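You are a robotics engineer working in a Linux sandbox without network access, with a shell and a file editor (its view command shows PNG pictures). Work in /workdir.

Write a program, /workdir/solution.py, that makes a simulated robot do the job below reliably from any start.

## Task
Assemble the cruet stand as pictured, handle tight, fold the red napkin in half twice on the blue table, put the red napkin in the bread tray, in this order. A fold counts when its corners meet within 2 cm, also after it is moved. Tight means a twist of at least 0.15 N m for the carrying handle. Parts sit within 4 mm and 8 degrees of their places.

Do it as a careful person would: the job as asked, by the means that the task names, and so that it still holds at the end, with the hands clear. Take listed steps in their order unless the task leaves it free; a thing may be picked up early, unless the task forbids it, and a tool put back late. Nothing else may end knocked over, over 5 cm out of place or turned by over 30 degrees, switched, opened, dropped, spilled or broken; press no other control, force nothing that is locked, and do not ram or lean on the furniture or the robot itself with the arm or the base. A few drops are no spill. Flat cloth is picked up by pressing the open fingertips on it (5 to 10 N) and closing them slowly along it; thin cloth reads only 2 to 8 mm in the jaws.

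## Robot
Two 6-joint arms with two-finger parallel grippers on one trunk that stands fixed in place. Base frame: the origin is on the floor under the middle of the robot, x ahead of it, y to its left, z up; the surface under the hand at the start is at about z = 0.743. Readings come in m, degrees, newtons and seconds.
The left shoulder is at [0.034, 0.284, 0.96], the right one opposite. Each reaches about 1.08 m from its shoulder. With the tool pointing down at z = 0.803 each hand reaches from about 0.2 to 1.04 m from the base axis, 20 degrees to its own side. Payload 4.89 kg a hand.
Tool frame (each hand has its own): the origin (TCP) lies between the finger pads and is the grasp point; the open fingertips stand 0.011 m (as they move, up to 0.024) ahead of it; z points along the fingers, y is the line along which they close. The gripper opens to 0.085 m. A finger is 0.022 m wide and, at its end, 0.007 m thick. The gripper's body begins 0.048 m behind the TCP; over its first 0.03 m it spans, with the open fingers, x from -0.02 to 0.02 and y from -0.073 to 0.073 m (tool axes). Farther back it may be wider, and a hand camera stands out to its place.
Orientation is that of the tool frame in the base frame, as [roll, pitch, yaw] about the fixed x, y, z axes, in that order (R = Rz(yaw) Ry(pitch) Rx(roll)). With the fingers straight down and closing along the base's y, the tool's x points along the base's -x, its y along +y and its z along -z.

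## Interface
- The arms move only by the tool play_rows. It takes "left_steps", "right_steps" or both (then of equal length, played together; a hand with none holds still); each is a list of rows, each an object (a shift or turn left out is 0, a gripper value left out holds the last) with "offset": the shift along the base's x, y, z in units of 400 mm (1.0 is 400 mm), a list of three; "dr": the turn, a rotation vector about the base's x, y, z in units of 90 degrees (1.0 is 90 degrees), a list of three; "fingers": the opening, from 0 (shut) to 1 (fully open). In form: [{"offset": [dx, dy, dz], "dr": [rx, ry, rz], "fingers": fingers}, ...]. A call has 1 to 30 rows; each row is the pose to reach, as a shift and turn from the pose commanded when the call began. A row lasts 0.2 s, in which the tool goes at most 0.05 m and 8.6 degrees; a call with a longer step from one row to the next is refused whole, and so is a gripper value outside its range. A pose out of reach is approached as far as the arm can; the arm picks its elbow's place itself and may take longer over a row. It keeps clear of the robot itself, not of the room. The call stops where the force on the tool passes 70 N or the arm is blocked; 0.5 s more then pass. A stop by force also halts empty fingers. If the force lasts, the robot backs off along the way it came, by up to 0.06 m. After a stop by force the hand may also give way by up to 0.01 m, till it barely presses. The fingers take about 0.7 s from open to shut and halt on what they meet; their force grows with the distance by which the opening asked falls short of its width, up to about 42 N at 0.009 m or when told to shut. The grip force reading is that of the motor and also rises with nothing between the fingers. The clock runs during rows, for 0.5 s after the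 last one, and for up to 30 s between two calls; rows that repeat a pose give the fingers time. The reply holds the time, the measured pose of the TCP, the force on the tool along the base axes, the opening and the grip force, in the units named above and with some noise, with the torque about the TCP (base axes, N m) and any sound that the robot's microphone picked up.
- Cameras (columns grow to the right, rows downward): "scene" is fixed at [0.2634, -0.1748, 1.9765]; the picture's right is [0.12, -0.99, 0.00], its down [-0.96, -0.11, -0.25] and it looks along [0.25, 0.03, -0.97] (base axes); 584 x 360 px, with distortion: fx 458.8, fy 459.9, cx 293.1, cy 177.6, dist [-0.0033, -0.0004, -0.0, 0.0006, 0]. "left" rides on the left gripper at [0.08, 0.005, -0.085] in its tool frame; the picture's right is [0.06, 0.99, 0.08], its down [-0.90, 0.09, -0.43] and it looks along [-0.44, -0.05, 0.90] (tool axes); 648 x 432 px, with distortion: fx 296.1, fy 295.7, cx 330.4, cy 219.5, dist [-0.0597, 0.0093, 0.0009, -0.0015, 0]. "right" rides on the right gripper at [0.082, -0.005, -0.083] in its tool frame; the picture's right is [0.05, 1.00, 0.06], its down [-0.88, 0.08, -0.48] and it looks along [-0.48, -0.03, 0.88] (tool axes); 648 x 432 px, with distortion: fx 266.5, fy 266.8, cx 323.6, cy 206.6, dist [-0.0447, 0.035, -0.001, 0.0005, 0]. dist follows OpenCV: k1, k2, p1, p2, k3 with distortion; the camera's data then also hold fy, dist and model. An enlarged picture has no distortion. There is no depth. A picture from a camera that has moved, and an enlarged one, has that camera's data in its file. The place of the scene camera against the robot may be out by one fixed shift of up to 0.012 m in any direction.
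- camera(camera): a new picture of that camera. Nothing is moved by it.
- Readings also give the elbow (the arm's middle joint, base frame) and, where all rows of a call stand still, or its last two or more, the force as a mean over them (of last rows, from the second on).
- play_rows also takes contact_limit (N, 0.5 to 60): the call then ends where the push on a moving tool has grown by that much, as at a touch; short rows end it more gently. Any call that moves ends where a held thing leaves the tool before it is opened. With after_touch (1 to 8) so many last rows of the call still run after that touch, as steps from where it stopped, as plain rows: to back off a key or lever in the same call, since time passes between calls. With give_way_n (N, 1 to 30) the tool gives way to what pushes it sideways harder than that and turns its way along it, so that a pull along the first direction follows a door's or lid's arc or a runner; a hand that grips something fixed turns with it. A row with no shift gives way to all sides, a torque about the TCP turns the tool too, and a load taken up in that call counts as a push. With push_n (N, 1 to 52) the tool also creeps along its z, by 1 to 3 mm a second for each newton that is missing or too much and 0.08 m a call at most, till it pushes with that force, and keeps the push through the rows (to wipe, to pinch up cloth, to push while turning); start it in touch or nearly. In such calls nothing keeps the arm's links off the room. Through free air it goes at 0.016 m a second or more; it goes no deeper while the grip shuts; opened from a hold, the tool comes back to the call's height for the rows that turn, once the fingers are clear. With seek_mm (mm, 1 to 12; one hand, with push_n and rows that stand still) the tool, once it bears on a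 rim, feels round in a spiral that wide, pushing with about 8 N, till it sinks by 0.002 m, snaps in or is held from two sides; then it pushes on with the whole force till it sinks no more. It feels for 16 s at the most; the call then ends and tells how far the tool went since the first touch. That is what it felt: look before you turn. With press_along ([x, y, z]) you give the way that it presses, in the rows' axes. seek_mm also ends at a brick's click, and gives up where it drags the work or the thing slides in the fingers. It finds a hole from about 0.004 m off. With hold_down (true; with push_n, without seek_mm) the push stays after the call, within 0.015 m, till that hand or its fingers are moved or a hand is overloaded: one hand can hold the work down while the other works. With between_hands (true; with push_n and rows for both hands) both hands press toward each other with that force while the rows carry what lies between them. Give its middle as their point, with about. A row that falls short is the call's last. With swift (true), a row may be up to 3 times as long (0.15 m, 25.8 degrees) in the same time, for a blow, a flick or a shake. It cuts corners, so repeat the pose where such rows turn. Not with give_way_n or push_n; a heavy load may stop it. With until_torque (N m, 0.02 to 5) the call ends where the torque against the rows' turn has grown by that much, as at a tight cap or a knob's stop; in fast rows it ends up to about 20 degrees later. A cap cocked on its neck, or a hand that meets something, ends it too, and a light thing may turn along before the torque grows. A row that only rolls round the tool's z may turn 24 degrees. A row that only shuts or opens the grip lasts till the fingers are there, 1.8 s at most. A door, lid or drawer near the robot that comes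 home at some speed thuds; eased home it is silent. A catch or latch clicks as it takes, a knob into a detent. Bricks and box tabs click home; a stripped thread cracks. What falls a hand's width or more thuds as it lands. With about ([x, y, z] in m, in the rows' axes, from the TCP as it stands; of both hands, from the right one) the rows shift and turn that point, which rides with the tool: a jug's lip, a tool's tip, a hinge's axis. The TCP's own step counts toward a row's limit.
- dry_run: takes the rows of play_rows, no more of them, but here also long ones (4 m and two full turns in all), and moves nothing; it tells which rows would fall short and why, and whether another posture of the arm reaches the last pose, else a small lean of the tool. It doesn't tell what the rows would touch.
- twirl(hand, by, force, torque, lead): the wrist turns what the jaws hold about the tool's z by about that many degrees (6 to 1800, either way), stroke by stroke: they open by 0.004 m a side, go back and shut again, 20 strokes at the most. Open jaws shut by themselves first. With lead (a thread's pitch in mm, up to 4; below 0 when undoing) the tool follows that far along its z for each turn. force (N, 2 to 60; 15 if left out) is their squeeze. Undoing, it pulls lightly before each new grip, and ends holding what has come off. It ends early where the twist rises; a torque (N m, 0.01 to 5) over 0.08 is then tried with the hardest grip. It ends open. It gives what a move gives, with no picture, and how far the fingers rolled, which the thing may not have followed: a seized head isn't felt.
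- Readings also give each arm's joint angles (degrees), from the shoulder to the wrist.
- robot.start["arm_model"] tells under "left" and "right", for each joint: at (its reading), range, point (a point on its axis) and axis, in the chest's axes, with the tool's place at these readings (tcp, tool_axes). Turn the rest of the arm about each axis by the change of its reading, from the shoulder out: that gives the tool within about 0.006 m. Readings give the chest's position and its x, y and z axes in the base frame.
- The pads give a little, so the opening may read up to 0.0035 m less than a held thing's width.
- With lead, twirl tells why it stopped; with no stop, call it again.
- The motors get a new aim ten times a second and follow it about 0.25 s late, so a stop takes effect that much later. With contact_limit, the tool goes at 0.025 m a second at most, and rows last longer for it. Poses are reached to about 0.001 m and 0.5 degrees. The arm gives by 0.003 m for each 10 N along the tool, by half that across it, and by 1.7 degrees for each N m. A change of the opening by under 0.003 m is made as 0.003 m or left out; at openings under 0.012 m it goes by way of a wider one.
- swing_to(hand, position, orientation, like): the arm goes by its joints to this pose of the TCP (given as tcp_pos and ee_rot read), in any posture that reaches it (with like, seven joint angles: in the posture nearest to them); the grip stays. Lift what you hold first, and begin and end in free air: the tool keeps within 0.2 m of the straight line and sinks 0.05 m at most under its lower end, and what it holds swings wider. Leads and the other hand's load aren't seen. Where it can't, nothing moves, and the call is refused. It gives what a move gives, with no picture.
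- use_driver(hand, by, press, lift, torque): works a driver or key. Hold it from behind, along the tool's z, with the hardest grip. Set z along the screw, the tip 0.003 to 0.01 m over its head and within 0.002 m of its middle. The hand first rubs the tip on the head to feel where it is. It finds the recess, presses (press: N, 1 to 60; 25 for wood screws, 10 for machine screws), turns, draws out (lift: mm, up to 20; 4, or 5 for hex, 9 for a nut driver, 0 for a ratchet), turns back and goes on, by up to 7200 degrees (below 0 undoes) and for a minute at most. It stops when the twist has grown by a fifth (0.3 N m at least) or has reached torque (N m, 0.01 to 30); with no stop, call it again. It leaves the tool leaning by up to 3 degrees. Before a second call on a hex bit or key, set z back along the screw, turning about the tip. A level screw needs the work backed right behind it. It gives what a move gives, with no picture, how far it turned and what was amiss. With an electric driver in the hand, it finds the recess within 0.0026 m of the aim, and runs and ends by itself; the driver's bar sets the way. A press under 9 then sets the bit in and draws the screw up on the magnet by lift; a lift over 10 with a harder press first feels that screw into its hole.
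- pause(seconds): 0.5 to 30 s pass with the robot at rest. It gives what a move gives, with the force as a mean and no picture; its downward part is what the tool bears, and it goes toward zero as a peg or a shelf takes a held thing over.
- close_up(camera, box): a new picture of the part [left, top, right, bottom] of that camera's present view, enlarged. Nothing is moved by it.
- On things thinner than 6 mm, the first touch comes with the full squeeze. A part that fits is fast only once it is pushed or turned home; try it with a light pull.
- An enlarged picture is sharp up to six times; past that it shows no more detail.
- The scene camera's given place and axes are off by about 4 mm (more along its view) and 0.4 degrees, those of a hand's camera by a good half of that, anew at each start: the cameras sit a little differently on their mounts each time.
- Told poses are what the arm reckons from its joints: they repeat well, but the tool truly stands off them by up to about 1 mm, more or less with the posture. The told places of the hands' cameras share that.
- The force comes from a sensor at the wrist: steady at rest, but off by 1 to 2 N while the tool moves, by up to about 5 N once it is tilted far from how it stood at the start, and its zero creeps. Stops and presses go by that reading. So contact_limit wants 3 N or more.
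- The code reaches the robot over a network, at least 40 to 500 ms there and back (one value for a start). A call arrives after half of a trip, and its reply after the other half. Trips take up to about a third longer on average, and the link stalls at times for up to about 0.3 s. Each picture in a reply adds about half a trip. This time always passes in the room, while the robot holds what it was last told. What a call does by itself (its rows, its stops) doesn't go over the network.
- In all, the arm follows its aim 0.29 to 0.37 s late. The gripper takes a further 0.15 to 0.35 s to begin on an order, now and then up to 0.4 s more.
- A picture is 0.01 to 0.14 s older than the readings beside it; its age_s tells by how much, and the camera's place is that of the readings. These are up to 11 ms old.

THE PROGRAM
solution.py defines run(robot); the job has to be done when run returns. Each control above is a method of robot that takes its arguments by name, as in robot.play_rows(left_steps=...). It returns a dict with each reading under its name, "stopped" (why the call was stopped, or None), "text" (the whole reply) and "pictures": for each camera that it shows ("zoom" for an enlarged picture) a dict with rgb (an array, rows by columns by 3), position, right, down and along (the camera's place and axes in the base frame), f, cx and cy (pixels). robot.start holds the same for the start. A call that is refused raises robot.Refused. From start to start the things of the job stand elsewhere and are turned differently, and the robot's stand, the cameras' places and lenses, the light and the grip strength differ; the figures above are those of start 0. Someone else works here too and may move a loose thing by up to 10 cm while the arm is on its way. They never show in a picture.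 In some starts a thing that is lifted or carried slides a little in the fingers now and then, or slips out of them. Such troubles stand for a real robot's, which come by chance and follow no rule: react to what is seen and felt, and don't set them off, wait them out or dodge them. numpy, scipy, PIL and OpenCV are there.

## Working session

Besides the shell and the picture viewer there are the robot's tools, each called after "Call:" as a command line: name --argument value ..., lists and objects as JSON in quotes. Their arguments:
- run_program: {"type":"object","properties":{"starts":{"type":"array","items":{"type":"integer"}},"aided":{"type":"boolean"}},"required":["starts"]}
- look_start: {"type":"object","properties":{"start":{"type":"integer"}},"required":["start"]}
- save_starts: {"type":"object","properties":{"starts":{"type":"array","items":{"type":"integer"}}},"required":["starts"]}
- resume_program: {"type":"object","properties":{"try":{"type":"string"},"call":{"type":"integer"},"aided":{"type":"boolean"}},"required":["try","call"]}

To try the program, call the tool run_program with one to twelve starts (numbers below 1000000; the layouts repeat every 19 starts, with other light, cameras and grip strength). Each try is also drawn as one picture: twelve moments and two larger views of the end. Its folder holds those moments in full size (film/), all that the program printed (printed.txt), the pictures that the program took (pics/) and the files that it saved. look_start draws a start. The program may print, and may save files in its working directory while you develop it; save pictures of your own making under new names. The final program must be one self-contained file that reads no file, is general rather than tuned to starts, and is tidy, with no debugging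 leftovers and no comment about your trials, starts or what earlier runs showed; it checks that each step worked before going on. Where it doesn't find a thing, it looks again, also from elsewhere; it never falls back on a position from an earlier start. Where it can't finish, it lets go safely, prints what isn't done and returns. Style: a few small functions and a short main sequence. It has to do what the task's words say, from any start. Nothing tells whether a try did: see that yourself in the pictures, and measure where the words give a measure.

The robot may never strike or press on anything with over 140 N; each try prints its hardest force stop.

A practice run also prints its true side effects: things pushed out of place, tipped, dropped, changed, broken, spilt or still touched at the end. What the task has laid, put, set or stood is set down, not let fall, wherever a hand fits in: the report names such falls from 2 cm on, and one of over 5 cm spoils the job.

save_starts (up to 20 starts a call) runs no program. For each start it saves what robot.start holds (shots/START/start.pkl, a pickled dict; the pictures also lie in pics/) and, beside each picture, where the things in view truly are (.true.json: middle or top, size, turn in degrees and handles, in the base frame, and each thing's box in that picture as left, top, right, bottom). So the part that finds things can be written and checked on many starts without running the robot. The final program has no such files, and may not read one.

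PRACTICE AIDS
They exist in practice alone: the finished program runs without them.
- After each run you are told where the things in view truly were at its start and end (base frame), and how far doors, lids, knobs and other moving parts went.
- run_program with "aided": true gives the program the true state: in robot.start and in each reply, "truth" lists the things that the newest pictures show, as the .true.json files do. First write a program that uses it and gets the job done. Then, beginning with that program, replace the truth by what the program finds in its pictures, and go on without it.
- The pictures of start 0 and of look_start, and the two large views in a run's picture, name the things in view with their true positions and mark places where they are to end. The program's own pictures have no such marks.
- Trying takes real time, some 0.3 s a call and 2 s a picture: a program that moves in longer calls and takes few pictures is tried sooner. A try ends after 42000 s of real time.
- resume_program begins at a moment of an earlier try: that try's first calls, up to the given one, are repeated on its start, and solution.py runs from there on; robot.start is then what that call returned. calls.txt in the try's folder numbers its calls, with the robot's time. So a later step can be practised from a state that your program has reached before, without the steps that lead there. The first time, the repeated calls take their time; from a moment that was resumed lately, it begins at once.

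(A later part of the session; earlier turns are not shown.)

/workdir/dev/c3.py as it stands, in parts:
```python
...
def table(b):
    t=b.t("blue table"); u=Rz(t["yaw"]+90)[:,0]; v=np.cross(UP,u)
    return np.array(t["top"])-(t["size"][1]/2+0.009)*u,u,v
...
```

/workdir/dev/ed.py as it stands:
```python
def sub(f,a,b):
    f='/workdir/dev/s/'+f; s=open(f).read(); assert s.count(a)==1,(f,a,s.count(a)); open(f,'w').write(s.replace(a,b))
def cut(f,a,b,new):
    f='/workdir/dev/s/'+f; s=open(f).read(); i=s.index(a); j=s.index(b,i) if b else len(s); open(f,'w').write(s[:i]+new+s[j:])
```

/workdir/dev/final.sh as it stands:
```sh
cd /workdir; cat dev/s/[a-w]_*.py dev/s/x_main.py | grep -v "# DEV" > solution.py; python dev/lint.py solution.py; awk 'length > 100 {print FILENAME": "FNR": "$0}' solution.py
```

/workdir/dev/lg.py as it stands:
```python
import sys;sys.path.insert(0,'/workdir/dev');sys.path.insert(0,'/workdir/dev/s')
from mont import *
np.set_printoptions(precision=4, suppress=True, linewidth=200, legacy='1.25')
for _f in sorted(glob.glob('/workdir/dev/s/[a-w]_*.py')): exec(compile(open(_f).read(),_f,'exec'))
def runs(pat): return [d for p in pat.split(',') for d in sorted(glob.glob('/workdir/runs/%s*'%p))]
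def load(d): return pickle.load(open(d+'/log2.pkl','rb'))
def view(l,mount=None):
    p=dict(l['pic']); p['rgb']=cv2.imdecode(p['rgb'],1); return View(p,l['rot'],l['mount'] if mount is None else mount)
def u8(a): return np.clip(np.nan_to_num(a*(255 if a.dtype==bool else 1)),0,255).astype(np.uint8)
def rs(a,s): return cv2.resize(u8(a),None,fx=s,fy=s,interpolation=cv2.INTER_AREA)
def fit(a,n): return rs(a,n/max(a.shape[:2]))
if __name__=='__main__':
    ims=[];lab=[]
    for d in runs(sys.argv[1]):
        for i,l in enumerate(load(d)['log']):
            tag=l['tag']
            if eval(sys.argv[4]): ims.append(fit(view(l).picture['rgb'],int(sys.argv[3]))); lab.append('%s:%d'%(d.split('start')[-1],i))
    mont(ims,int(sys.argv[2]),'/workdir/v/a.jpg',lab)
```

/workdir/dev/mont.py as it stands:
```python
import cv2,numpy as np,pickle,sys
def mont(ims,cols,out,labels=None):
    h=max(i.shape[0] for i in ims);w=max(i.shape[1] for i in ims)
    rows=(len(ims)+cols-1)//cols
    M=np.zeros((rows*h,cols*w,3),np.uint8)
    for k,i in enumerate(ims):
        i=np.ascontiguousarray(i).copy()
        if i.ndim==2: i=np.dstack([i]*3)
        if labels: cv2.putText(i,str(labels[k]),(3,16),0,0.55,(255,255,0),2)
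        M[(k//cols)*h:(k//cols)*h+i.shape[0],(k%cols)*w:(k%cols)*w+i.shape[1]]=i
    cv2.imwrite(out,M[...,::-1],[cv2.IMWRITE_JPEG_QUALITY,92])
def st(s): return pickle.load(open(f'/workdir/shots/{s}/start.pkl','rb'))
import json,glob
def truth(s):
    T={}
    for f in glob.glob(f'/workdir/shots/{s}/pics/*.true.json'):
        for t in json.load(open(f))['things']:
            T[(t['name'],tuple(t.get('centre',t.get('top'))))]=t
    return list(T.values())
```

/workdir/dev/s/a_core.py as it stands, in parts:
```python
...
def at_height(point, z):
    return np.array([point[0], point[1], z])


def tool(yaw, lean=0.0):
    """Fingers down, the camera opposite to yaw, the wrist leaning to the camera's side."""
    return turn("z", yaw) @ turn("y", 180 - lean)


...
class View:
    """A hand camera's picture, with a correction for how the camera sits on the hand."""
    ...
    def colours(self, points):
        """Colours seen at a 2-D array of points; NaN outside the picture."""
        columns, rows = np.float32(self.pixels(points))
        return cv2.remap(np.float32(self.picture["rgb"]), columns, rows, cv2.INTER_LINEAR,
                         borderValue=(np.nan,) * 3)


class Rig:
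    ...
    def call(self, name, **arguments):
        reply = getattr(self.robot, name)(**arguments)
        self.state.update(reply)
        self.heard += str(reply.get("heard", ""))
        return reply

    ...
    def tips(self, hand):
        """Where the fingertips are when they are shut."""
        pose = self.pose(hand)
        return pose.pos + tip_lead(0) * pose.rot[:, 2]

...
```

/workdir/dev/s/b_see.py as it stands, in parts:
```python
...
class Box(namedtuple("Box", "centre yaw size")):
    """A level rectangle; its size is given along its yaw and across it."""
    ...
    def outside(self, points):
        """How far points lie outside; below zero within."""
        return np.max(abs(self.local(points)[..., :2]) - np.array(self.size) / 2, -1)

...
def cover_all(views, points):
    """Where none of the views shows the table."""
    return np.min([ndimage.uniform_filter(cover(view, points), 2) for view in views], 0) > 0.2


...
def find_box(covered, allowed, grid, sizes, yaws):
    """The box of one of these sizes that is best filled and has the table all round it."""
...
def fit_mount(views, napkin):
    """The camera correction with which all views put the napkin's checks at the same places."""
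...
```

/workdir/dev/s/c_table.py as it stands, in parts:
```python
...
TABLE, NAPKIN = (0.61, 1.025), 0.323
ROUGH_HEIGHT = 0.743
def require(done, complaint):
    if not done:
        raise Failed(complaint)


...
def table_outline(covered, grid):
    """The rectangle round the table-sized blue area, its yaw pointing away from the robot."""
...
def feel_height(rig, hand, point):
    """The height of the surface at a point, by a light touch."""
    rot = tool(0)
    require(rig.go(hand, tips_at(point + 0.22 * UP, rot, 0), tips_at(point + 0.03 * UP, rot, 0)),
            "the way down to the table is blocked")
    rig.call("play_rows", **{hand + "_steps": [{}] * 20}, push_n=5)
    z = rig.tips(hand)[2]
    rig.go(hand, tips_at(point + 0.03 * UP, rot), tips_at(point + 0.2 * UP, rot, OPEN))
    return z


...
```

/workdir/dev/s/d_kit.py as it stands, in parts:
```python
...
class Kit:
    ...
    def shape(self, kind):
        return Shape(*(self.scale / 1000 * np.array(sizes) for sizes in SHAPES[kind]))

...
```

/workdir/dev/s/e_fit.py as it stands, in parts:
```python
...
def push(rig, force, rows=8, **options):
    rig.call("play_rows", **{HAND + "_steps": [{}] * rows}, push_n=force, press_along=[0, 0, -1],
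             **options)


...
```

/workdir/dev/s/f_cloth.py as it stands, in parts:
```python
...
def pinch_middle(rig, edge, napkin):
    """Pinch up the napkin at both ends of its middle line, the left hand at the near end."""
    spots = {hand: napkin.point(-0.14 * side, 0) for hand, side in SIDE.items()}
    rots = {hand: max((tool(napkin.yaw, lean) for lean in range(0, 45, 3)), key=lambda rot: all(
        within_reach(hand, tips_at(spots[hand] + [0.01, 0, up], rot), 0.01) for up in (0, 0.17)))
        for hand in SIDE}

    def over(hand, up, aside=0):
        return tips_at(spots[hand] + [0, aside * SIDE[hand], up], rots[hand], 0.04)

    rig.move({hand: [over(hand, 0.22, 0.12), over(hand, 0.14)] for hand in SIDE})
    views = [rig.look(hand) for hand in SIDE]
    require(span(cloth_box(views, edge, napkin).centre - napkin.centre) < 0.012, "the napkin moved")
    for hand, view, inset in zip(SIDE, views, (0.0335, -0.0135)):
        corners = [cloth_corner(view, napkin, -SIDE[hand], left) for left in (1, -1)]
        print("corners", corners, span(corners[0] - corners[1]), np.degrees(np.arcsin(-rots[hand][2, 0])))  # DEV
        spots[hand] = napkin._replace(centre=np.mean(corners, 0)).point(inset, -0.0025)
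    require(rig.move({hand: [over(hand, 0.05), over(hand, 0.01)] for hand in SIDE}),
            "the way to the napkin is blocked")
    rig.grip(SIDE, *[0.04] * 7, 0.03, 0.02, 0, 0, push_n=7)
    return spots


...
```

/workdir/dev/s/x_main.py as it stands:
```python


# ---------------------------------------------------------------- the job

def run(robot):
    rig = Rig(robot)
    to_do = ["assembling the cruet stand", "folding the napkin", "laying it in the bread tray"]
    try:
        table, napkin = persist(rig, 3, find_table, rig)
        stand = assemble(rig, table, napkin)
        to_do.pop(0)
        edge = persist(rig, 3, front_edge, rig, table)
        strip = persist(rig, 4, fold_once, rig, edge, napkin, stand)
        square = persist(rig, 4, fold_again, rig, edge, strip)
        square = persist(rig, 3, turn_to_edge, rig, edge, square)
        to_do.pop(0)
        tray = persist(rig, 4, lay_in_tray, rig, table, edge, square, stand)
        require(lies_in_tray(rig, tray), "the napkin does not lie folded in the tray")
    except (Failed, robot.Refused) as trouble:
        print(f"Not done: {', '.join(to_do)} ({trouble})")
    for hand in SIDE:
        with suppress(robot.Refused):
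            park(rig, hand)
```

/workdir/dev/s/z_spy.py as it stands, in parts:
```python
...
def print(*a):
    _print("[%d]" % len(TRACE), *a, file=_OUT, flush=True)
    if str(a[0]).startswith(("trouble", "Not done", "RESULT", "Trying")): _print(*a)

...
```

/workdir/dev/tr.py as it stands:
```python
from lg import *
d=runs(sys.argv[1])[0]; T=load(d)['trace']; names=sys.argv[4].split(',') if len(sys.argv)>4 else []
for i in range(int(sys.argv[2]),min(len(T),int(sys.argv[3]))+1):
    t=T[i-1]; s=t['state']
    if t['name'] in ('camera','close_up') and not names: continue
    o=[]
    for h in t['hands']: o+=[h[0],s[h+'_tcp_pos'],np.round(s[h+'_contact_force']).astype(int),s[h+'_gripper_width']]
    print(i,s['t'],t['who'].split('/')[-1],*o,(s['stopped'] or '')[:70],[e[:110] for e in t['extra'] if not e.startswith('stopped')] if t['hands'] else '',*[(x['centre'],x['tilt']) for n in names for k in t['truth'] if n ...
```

View /workdir/v/a.jpg

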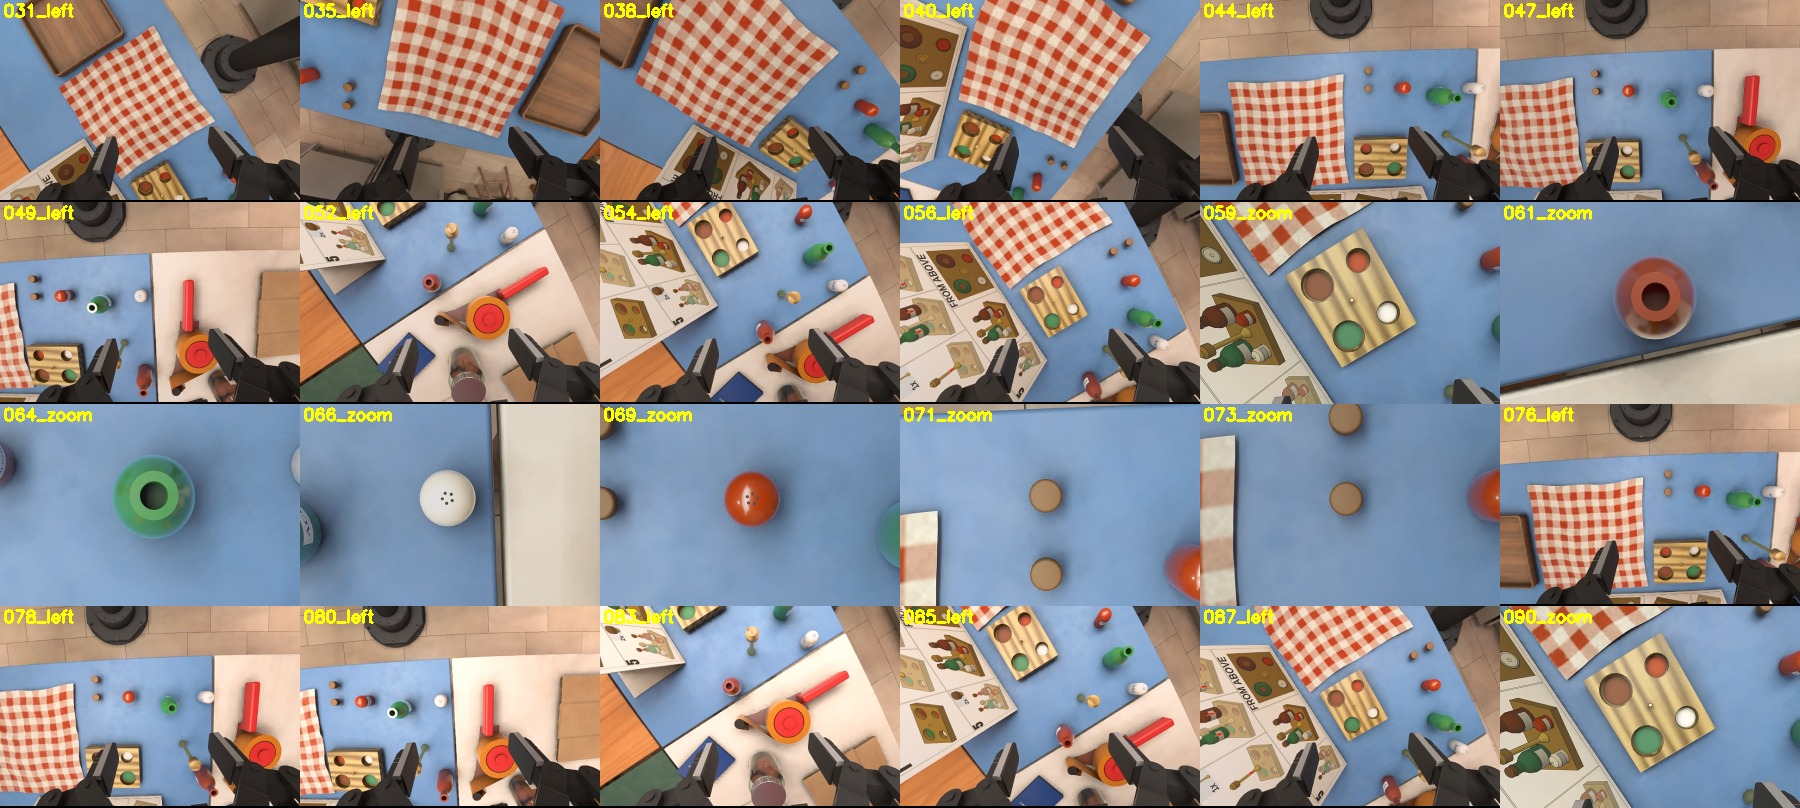

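```bash
cd /workdir; sed -n '1,36p' runs/062_start3809/calls.txt | tr '\n' ';' | sed 's/play_rows/pr/g'; cd dev; python tr.py 060_start1906 8 16 | cut -c1-200;  cat > ../solution.py <<'E'
def run(robot):
    s = robot.start
    print({k: s[k] for k in s if k.startswith("right_") or k == "stopped"}); print([l for l in s["text"].split("\n") if not l.startswith(("left", "right", "chest"))])
E
```

```text
1 0.2 s camera;2 0.6 s camera;3 2.6 s pr;4 2.9 s camera;5 3.4 s camera;6 5.1 s pr;7 5.5 s camera;8 5.9 s camera;9 11.5 s pr;10 14.5 s pr;11 19.4 s pr;12 21.4 s pr;13 22.9 s pr;14 23.2 s camera;15 27.7 s pr;16 27.9 s camera;17 32.4 s pr;18 32.7 s camera;19 37.2 s pr;20 37.5 s camera;21 38.9 s pr;22 43.4 s pr;23 48.4 s pr;24 48.7 s camera;25 56.7 s pr;26 57.8 s pr;27 58.1 s camera;28 64.7 s pr;29 65.0 s camera;30 68.5 s pr;31 68.8 s camera;32 72.0 s pr;33 76.4 s pr;34 76.7 s camera;35 78.8 s pr;36 79.0 s camera;9 11.4 play l [0.4803, 0.4504, 1.0734] [0 0 0] 0.0851  []
10 14.4 play r [0.7224, -0.1072, 0.7963] [0 0 0] 0.0  []
11 19.0 feel_height r [0.7222, -0.1073, 0.7633] [0 0 6] 0.0  []
12 21.4 play r [0.7223, -0.1082, 0.9504] [0 0 0] 0.0848  []
13 22.8 play r [0.7188, -0.1137, 0.9967] [ 0  0 -1] 0.0848  []
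15 26.9 play r [0.7026, -0.1298, 0.9391] [0 0 0] 0.0848  []
```

```bash
cd /workdir/dev; cat > pv.py <<'E'
from lg import *
import os
def pics(run):
    d=runs(run)[0]+'/pics/'; return d,sorted(f[:-4] for f in os.listdir(d) if f.endswith('png'))
def pic(d,n):
    p={k:(np.array(v) if isinstance(v,list) else v) for k,v in json.load(open(d+n+'.json')).items()}; p['rgb']=cv2.imread(d+n+'.png')[...,::-1].copy(); return p
def ax(p): return np.array([p[k] for k in ('right','down','along')])
def pview(d,n,hand,mount=np.zeros(6)):
    p=pic(d,n); return View(p,ax(p).T@ax(pic(d,'000_'+hand))@tool(0),mount)
E
cat > t31.py <<'E'
from pv import *
d,N=pics('062_start3809')
V=[pview(d,n,n.split('_')[1]) for n in N[3:9]]
grid = Box(np.array([0.72, 0, ROUGH_HEIGHT]), 0, (1.0, 1.7)).grid()
covered = cover_all(V, grid); table = table_outline(covered, grid)
napkin = find_box(covered, table.outside(grid) < -0.1, grid, [[NAPKIN] * 2], range(-44, 45, 4)); print(table,napkin)
ims=[]
for z in (0.733,0.734,0.735):
  napkin=napkin._replace(centre=at_height(napkin.centre,z))
  for hand,ns in (('right',N[9:13]),('left',N[13:17])):
    views=[pview(d,n,hand) for n in ns]; print(z,hand,fit_mount(views,napkin))
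    if z==0.734: ims+=[u8(v.colours(napkin._replace(size=(0.34,0.34)).grid(0.001))) for v in views]; print([v.eye for v in views])
mont(ims,4,'/workdir/v/a.jpg')
E
python t31.py
```

```text
Box(centre=array([ 0.8222, -0.147 ,  0.743 ]), yaw=-2.7926559448242188, size=array([0.6053, 1.0196])) Box(centre=array([ 0.738, -0.176,  0.743]), yaw=-4, size=array([0.323, 0.323]))
0.733 right [ 0.0017  0.0016  0.0046  0.0011 -0.0009  0.0003]
0.733 left [-0.0004 -0.0002 -0.0008  0.0009 -0.0038 -0.0063]
0.734 right [0.0013 0.0016 0.0043 0.0011 0.     0.0002]
[array([ 0.6877, -0.1758,  1.1078]), array([ 0.763 , -0.1325,  1.0296]), array([ 0.6881, -0.1766,  1.0281]), array([ 0.7629, -0.2197,  1.0291])]
0.734 left [-0.0009 -0.0003 -0.0012  0.0006 -0.0025 -0.0058]
[array([ 0.6893, -0.1751,  1.1098]), array([ 0.7628, -0.1332,  1.0288]), array([ 0.6881, -0.1758,  1.0291]), array([ 0.7636, -0.2188,  1.0287])]
0.735 right [0.0008 0.0016 0.0038 0.001  0.0012 0.0003]
0.735 left [-0.0015 -0.0005 -0.0016 -0.     -0.0011 -0.0053]
```

View /workdir/v/a.jpg

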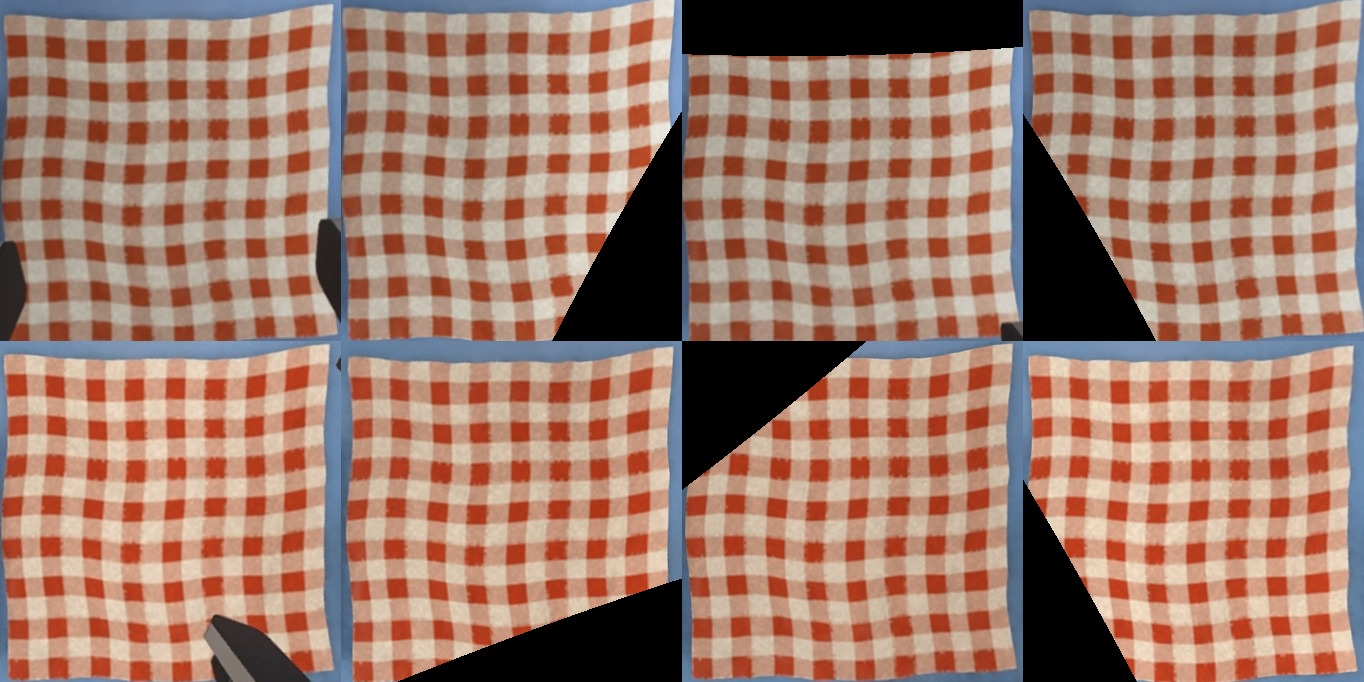

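Call:
resume_program --try "062_start3809" --call 11

```text
start 3809: the program ran to its end; ended at 20 s after 0 calls; force stops 0; side effects: none; picture: runs/063_start3809/film.png
truly, at the start (base frame, m): cruet stand middle [0.83, 0.075, 0.75], turned -95.0 degrees; oil cruet middle [0.664, 0.243, 0.777], turned -141.0 degrees; vinegar cruet middle [0.879, 0.33, 0.777], turned 54.0 degrees; salt pot middle [0.653, 0.345, 0.757], turned 57.0 degrees; paprika pot middle [0.633, 0.146, 0.757], turned 168.0 degrees; cork stopper middle [0.581, 0.061, 0.743], turned 173.0 degrees; cork stopper middle [0.627, 0.057, 0.743], turned -141.0 degrees; carrying handle middle [0.785, 0.281, 0.791], turned -88.0 degrees; red napkin middle [0.743, -0.179, 0.732], its own corners [[0.583, -0.005, 0.733], [0.571, -0.328, 0.733], [0.894, -0.346, 0.733], [0.906, -0.023, 0.733]], 100% lying open; blue table top [0.825, -0.15, 0.732], turned -93.0 degrees; bread tray inside top [0.755, -0.467, 0.737], turned -94.0 degrees; bread tray middle [0.755, -0.467, 0.745], turned -94.0 degrees; red tape gun middle [0.779, 0.474, 0.761], turned -4.0 degrees
truly, at the end (base frame, m): cruet stand middle [0.83, 0.075, 0.75], turned -95.0 degrees; oil cruet middle [0.664, 0.243, 0.777], turned -141.0 degrees; vinegar cruet middle [0.879, 0.33, 0.777], turned 54.0 degrees; salt pot middle [0.653, 0.345, 0.757], turned 57.0 degrees; paprika pot middle [0.633, 0.146, 0.757], turned 168.0 degrees; cork stopper middle [0.581, 0.061, 0.743], turned 173.0 degrees; cork stopper middle [0.627, 0.057, 0.743], turned -141.0 degrees; carrying handle middle [0.785, 0.281, 0.791], turned -88.0 degrees; red napkin middle [0.743, -0.179, 0.732], its own corners [[0.583, -0.005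, 0.733], [0.571, -0.328, 0.733], [0.894, -0.346, 0.733], [0.906, -0.023, 0.733]], 100% lying open; blue table top [0.825, -0.15, 0.732], turned -93.0 degrees; bread tray inside top [0.755, -0.467, 0.737], turned -94.0 degrees; bread tray middle [0.755, -0.467, 0.745], turned -94.0 degrees; cruet leaflet middle [1.022, 0.003, 0.855], turned -94.0 degrees
{'stopped': None, 'right_tcp_pos': [0.7382, -0.1758, 0.7719], 'right_ee_rot': [179.9, -0.3, 180.0], 'right_contact_force': [0.6, 0.0, 0.5], 'right_mean force': [0.33, -0.13, 0.68], 'right_moment': [-0.01, 0.08, 0.0], 'right_gripper_width': 0.0, 'right_finger_force': 28.2, 'right_joint angles': [9.0, 45.4, 0.0, 83.1, 128.2, 89.9, 9.1], 'right_elbow': [0.3582, -0.3661, 1.2579]}
['t: 19.4']
```

```bash
cd /workdir/dev; cat > t32.py <<'E'
from lg import *
for d in runs('060,059,055_start1901,049'):
    T=load(d)['trace']; z=T[-1]['truth']['blue table'][0]['top'][2]; o=[]
    for i,t in enumerate(T):
        w=t['who']
        if 'push_n' in t['opts'] and ('feel' in w or 'pinch' in w or ('slide' in w and 'push_n' not in T[i-1]['opts'])):
            for h in t['hands']:
                a,b=T[i-1]['state'],t['state']
                o+=['%s%s %.1f>%.1f dz%d'%('F' if 'feel' in w else 'P' if 'pinch' in w else 'S',h[0],a[h+'_contact_force'][2],b[h+'_contact_force'][2],1000*(a[h+'_tcp_pos'][2]-b[h+'_tcp_pos'][2]))+(' w%.1f'%(1000*b[h+'_gripper_width']) if 'pinch' in w else '')]
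    print(d.split('start')[1],' | '.join(o))
E
python t32.py
```

```text
1902 Fr -0.3>6.2 dz22 | Pl 0.9>7.1 dz6 w1.9 | Pr 0.3>6.6 dz7 w1.9 | Sr -0.3>5.0 dz6
1903 Fr 0.2>5.1 dz24 | Pl 0.3>6.7 dz7 w2.1 | Pr 0.2>6.9 dz7 w2.1 | Sr 0.2>5.3 dz6
1904 Fr 0.1>-0.1 dz34 | Pl 0.4>6.8 dz8 w1.9 | Pr 0.7>6.8 dz6 w1.9 | Sr 0.3>3.7 dz7
1905 Fr 0.8>5.2 dz22 | Pl -0.4>8.4 dz8 w2.4 | Pr -0.2>5.6 dz5 w2.4 | Sr 0.8>5.2 dz7
1906 Fr 0.3>5.5 dz33 | Pl 1.4>8.6 dz7 w2.4 | Pr 0.5>7.4 dz6 w2.4 | Sr 0.6>5.8 dz7
1907 Fr 0.1>4.0 dz22 | Pl 0.6>7.8 dz5 w2.0 | Pr 0.1>5.6 dz4 w2.4 | Sr 0.1>5.0 dz7
1908 Fr 0.5>4.5 dz28 | Pl -0.4>5.7 dz6 w2.1 | Pr 0.0>7.9 dz6 w3.2 | Sr 0.2>4.3 dz6
1911 Fr 0.3>4.4 dz26 | Pl -0.2>6.8 dz6 w2.0 | Pr 0.1>6.6 dz6 w2.4 | Sr 0.2>5.8 dz6
1913 Fr -0.1>3.9 dz33 | Pl 0.7>7.3 dz6 w2.4 | Pr 0.4>7.1 dz7 w2.4 | Sr -0.6>5.3 dz6
1914 Fr 0.4>0.5 dz37 | Pl -0.4>6.5 dz11 w2.5 | Pr 0.3>7.2 dz11 w2.0 | Sr 0.0>3.4 dz10
119 Fr 0.7>5.4 dz23 | Pl 0.5>7.2 dz6 w2.4 | Pr 0.8>7.0 dz6 w2.1 | Sr 0.9>4.7 dz5
18 Fr 0.5>0.5 dz32 | Pl 0.5>6.1 dz11 w2.0 | Pr 0.3>7.9 dz7 w2.7 | Sr 0.6>5.0 dz11
1900 Fr 0.2>6.8 dz29 | Pl -0.2>6.8 dz7 w2.0 | Pr 0.3>6.0 dz7 w2.3 | Sr 0.1>4.6 dz6
1901 Fr -0.3>6.9 dz38 | Pl 0.5>6.3 dz5 w2.0 | Pr 0.5>7.6 dz5 w2.7 | Sr 0.2>3.8 dz6
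1910 Fr 0.1>4.9 dz24 | Pl -0.2>7.6 dz7 w2.3 | Pr 0.0>7.6 dz6 w2.3 | Sr -0.4>4.7 dz7
9 Fr -0.2>2.3 dz39 | Pl 0.8>7.9 dz7 w2.0 | Pr 0.0>6.6 dz6 w2.4 | Sr -0.2>4.8 dz6
1901 Fr -0.5>6.4 dz38 | Pl 0.4>6.6 dz6 w2.4 | Pr 0.1>7.1 dz6 w2.4 | Sr 0.1>5.2 dz7
119 Fr 0.7>5.8 dz22 | Pl 0.4>7.3 dz6 w2.1 | Pr 1.1>6.3 dz6 w2.1 | Sr 1.2>5.6 dz7
59 Fr 0.3>4.7 dz23 | Pl 0.0>7.4 dz6 w2.1 | Pr 0.3>7.2 dz6 w2.5 | Sr -0.8>5.7 dz6
60 Fr 1.2>5.5 dz26 | Pl 0.3>6.5 dz6 w2.2 | Pr 0.6>7.9 dz6 w2.5 | Sr 0.7>5.5 dz6
61 Fr 0.0>7.2 dz35 | Pl 0.5>6.7 dz7 w2.1 | Pr 0.0>7.3 dz6 w2.1 | Sr 0.2>4.6 dz7
63 Fr 0.3>7.7 dz34 | Pl -0.1>6.0 dz7 w1.9 | Pr 0.3>7.4 dz6 w2.3 | Sr 0.4>5.1 dz7
64 Fr 1.2>6.3 dz21 | Pl 0.3>5.7 dz6 w2.5 | Pr 0.0>8.4 dz4 w1.9 | Sr 0.3>5.5 dz7
65 Fr -0.8>5.3 dz27 | Pl -0.3>7.9 dz6 w1.9 | Pr 0.3>6.6 dz6 w3.2 | Sr -0.2>5.3 dz7
68 Fr 0.0>5.1 dz25 | Pl 0.0>6.8 dz7 w2.4 | Pr 0.0>8.0 dz6 w2.4 | Sr 0.1>4.6 dz6
```

```bash
cd /workdir/dev; cat > e1.py <<'E'
from ed import *
sub('c_table.py','''    rig.call("play_rows", **{hand + "_steps": [{}] * 20}, push_n=5)
    z = rig.tips(hand)[2]
''','''    presses = (rig.call("play_rows", **{hand + "_steps": [{}] * 10}, push_n=5) for _ in range(7))
    require(any(reply[hand + "_mean force"][2] > 3 for reply in presses), "the table is not felt")
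    z = rig.tips(hand)[2]
''')
sub('f_cloth.py',"*[0.04] * 7","*[0.04] * 9")
E
python e1.py; cd ..; sh dev/final.sh; cp solution.py dev/final_064.py; cd dev; cat > t25.py <<'E'
from lg import *
ims=[]
for s in ('3802','3806'):
    a=cv2.imread('/workdir/runs/062_start%s/film.png'%s)[...,::-1]; print(a.shape); ims.append(a[int(a.shape[0]*0.55):])
mont(ims,1,'/workdir/v/a.jpg')
E
python t25.py
```

```text
undefined hand in top
undefined side in top
unused: [] lines 1262
(1000, 1280, 3)
(1000, 1280, 3)
```

View /workdir/v/a.jpg

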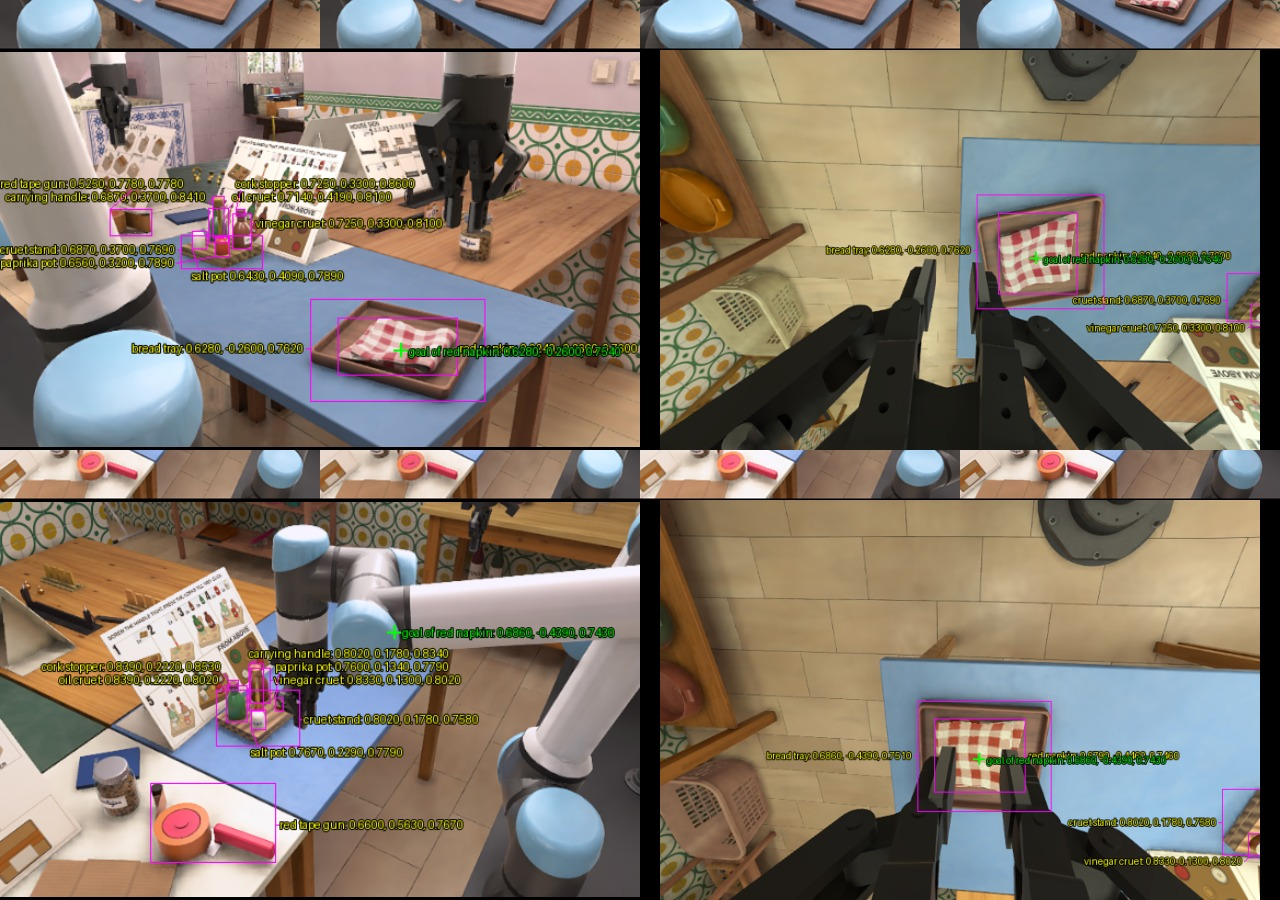

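```bash
cd /workdir && sh dev/final.sh; cmp solution.py dev/final_064.py && echo same; wc -l solution.py; ls runs | tail -20
```

```text
undefined hand in top
undefined side in top
unused: [] lines 1262
same
1262 solution.py
060_start1906
060_start1907
060_start1908
060_start1911
060_start1913
060_start1914
061_start1913
062_start3800
062_start3801
062_start3802
062_start3803
062_start3804
062_start3805
062_start3806
062_start3807
062_start3808
062_start3809
062_start3810
062_start3811
063_start3809
```

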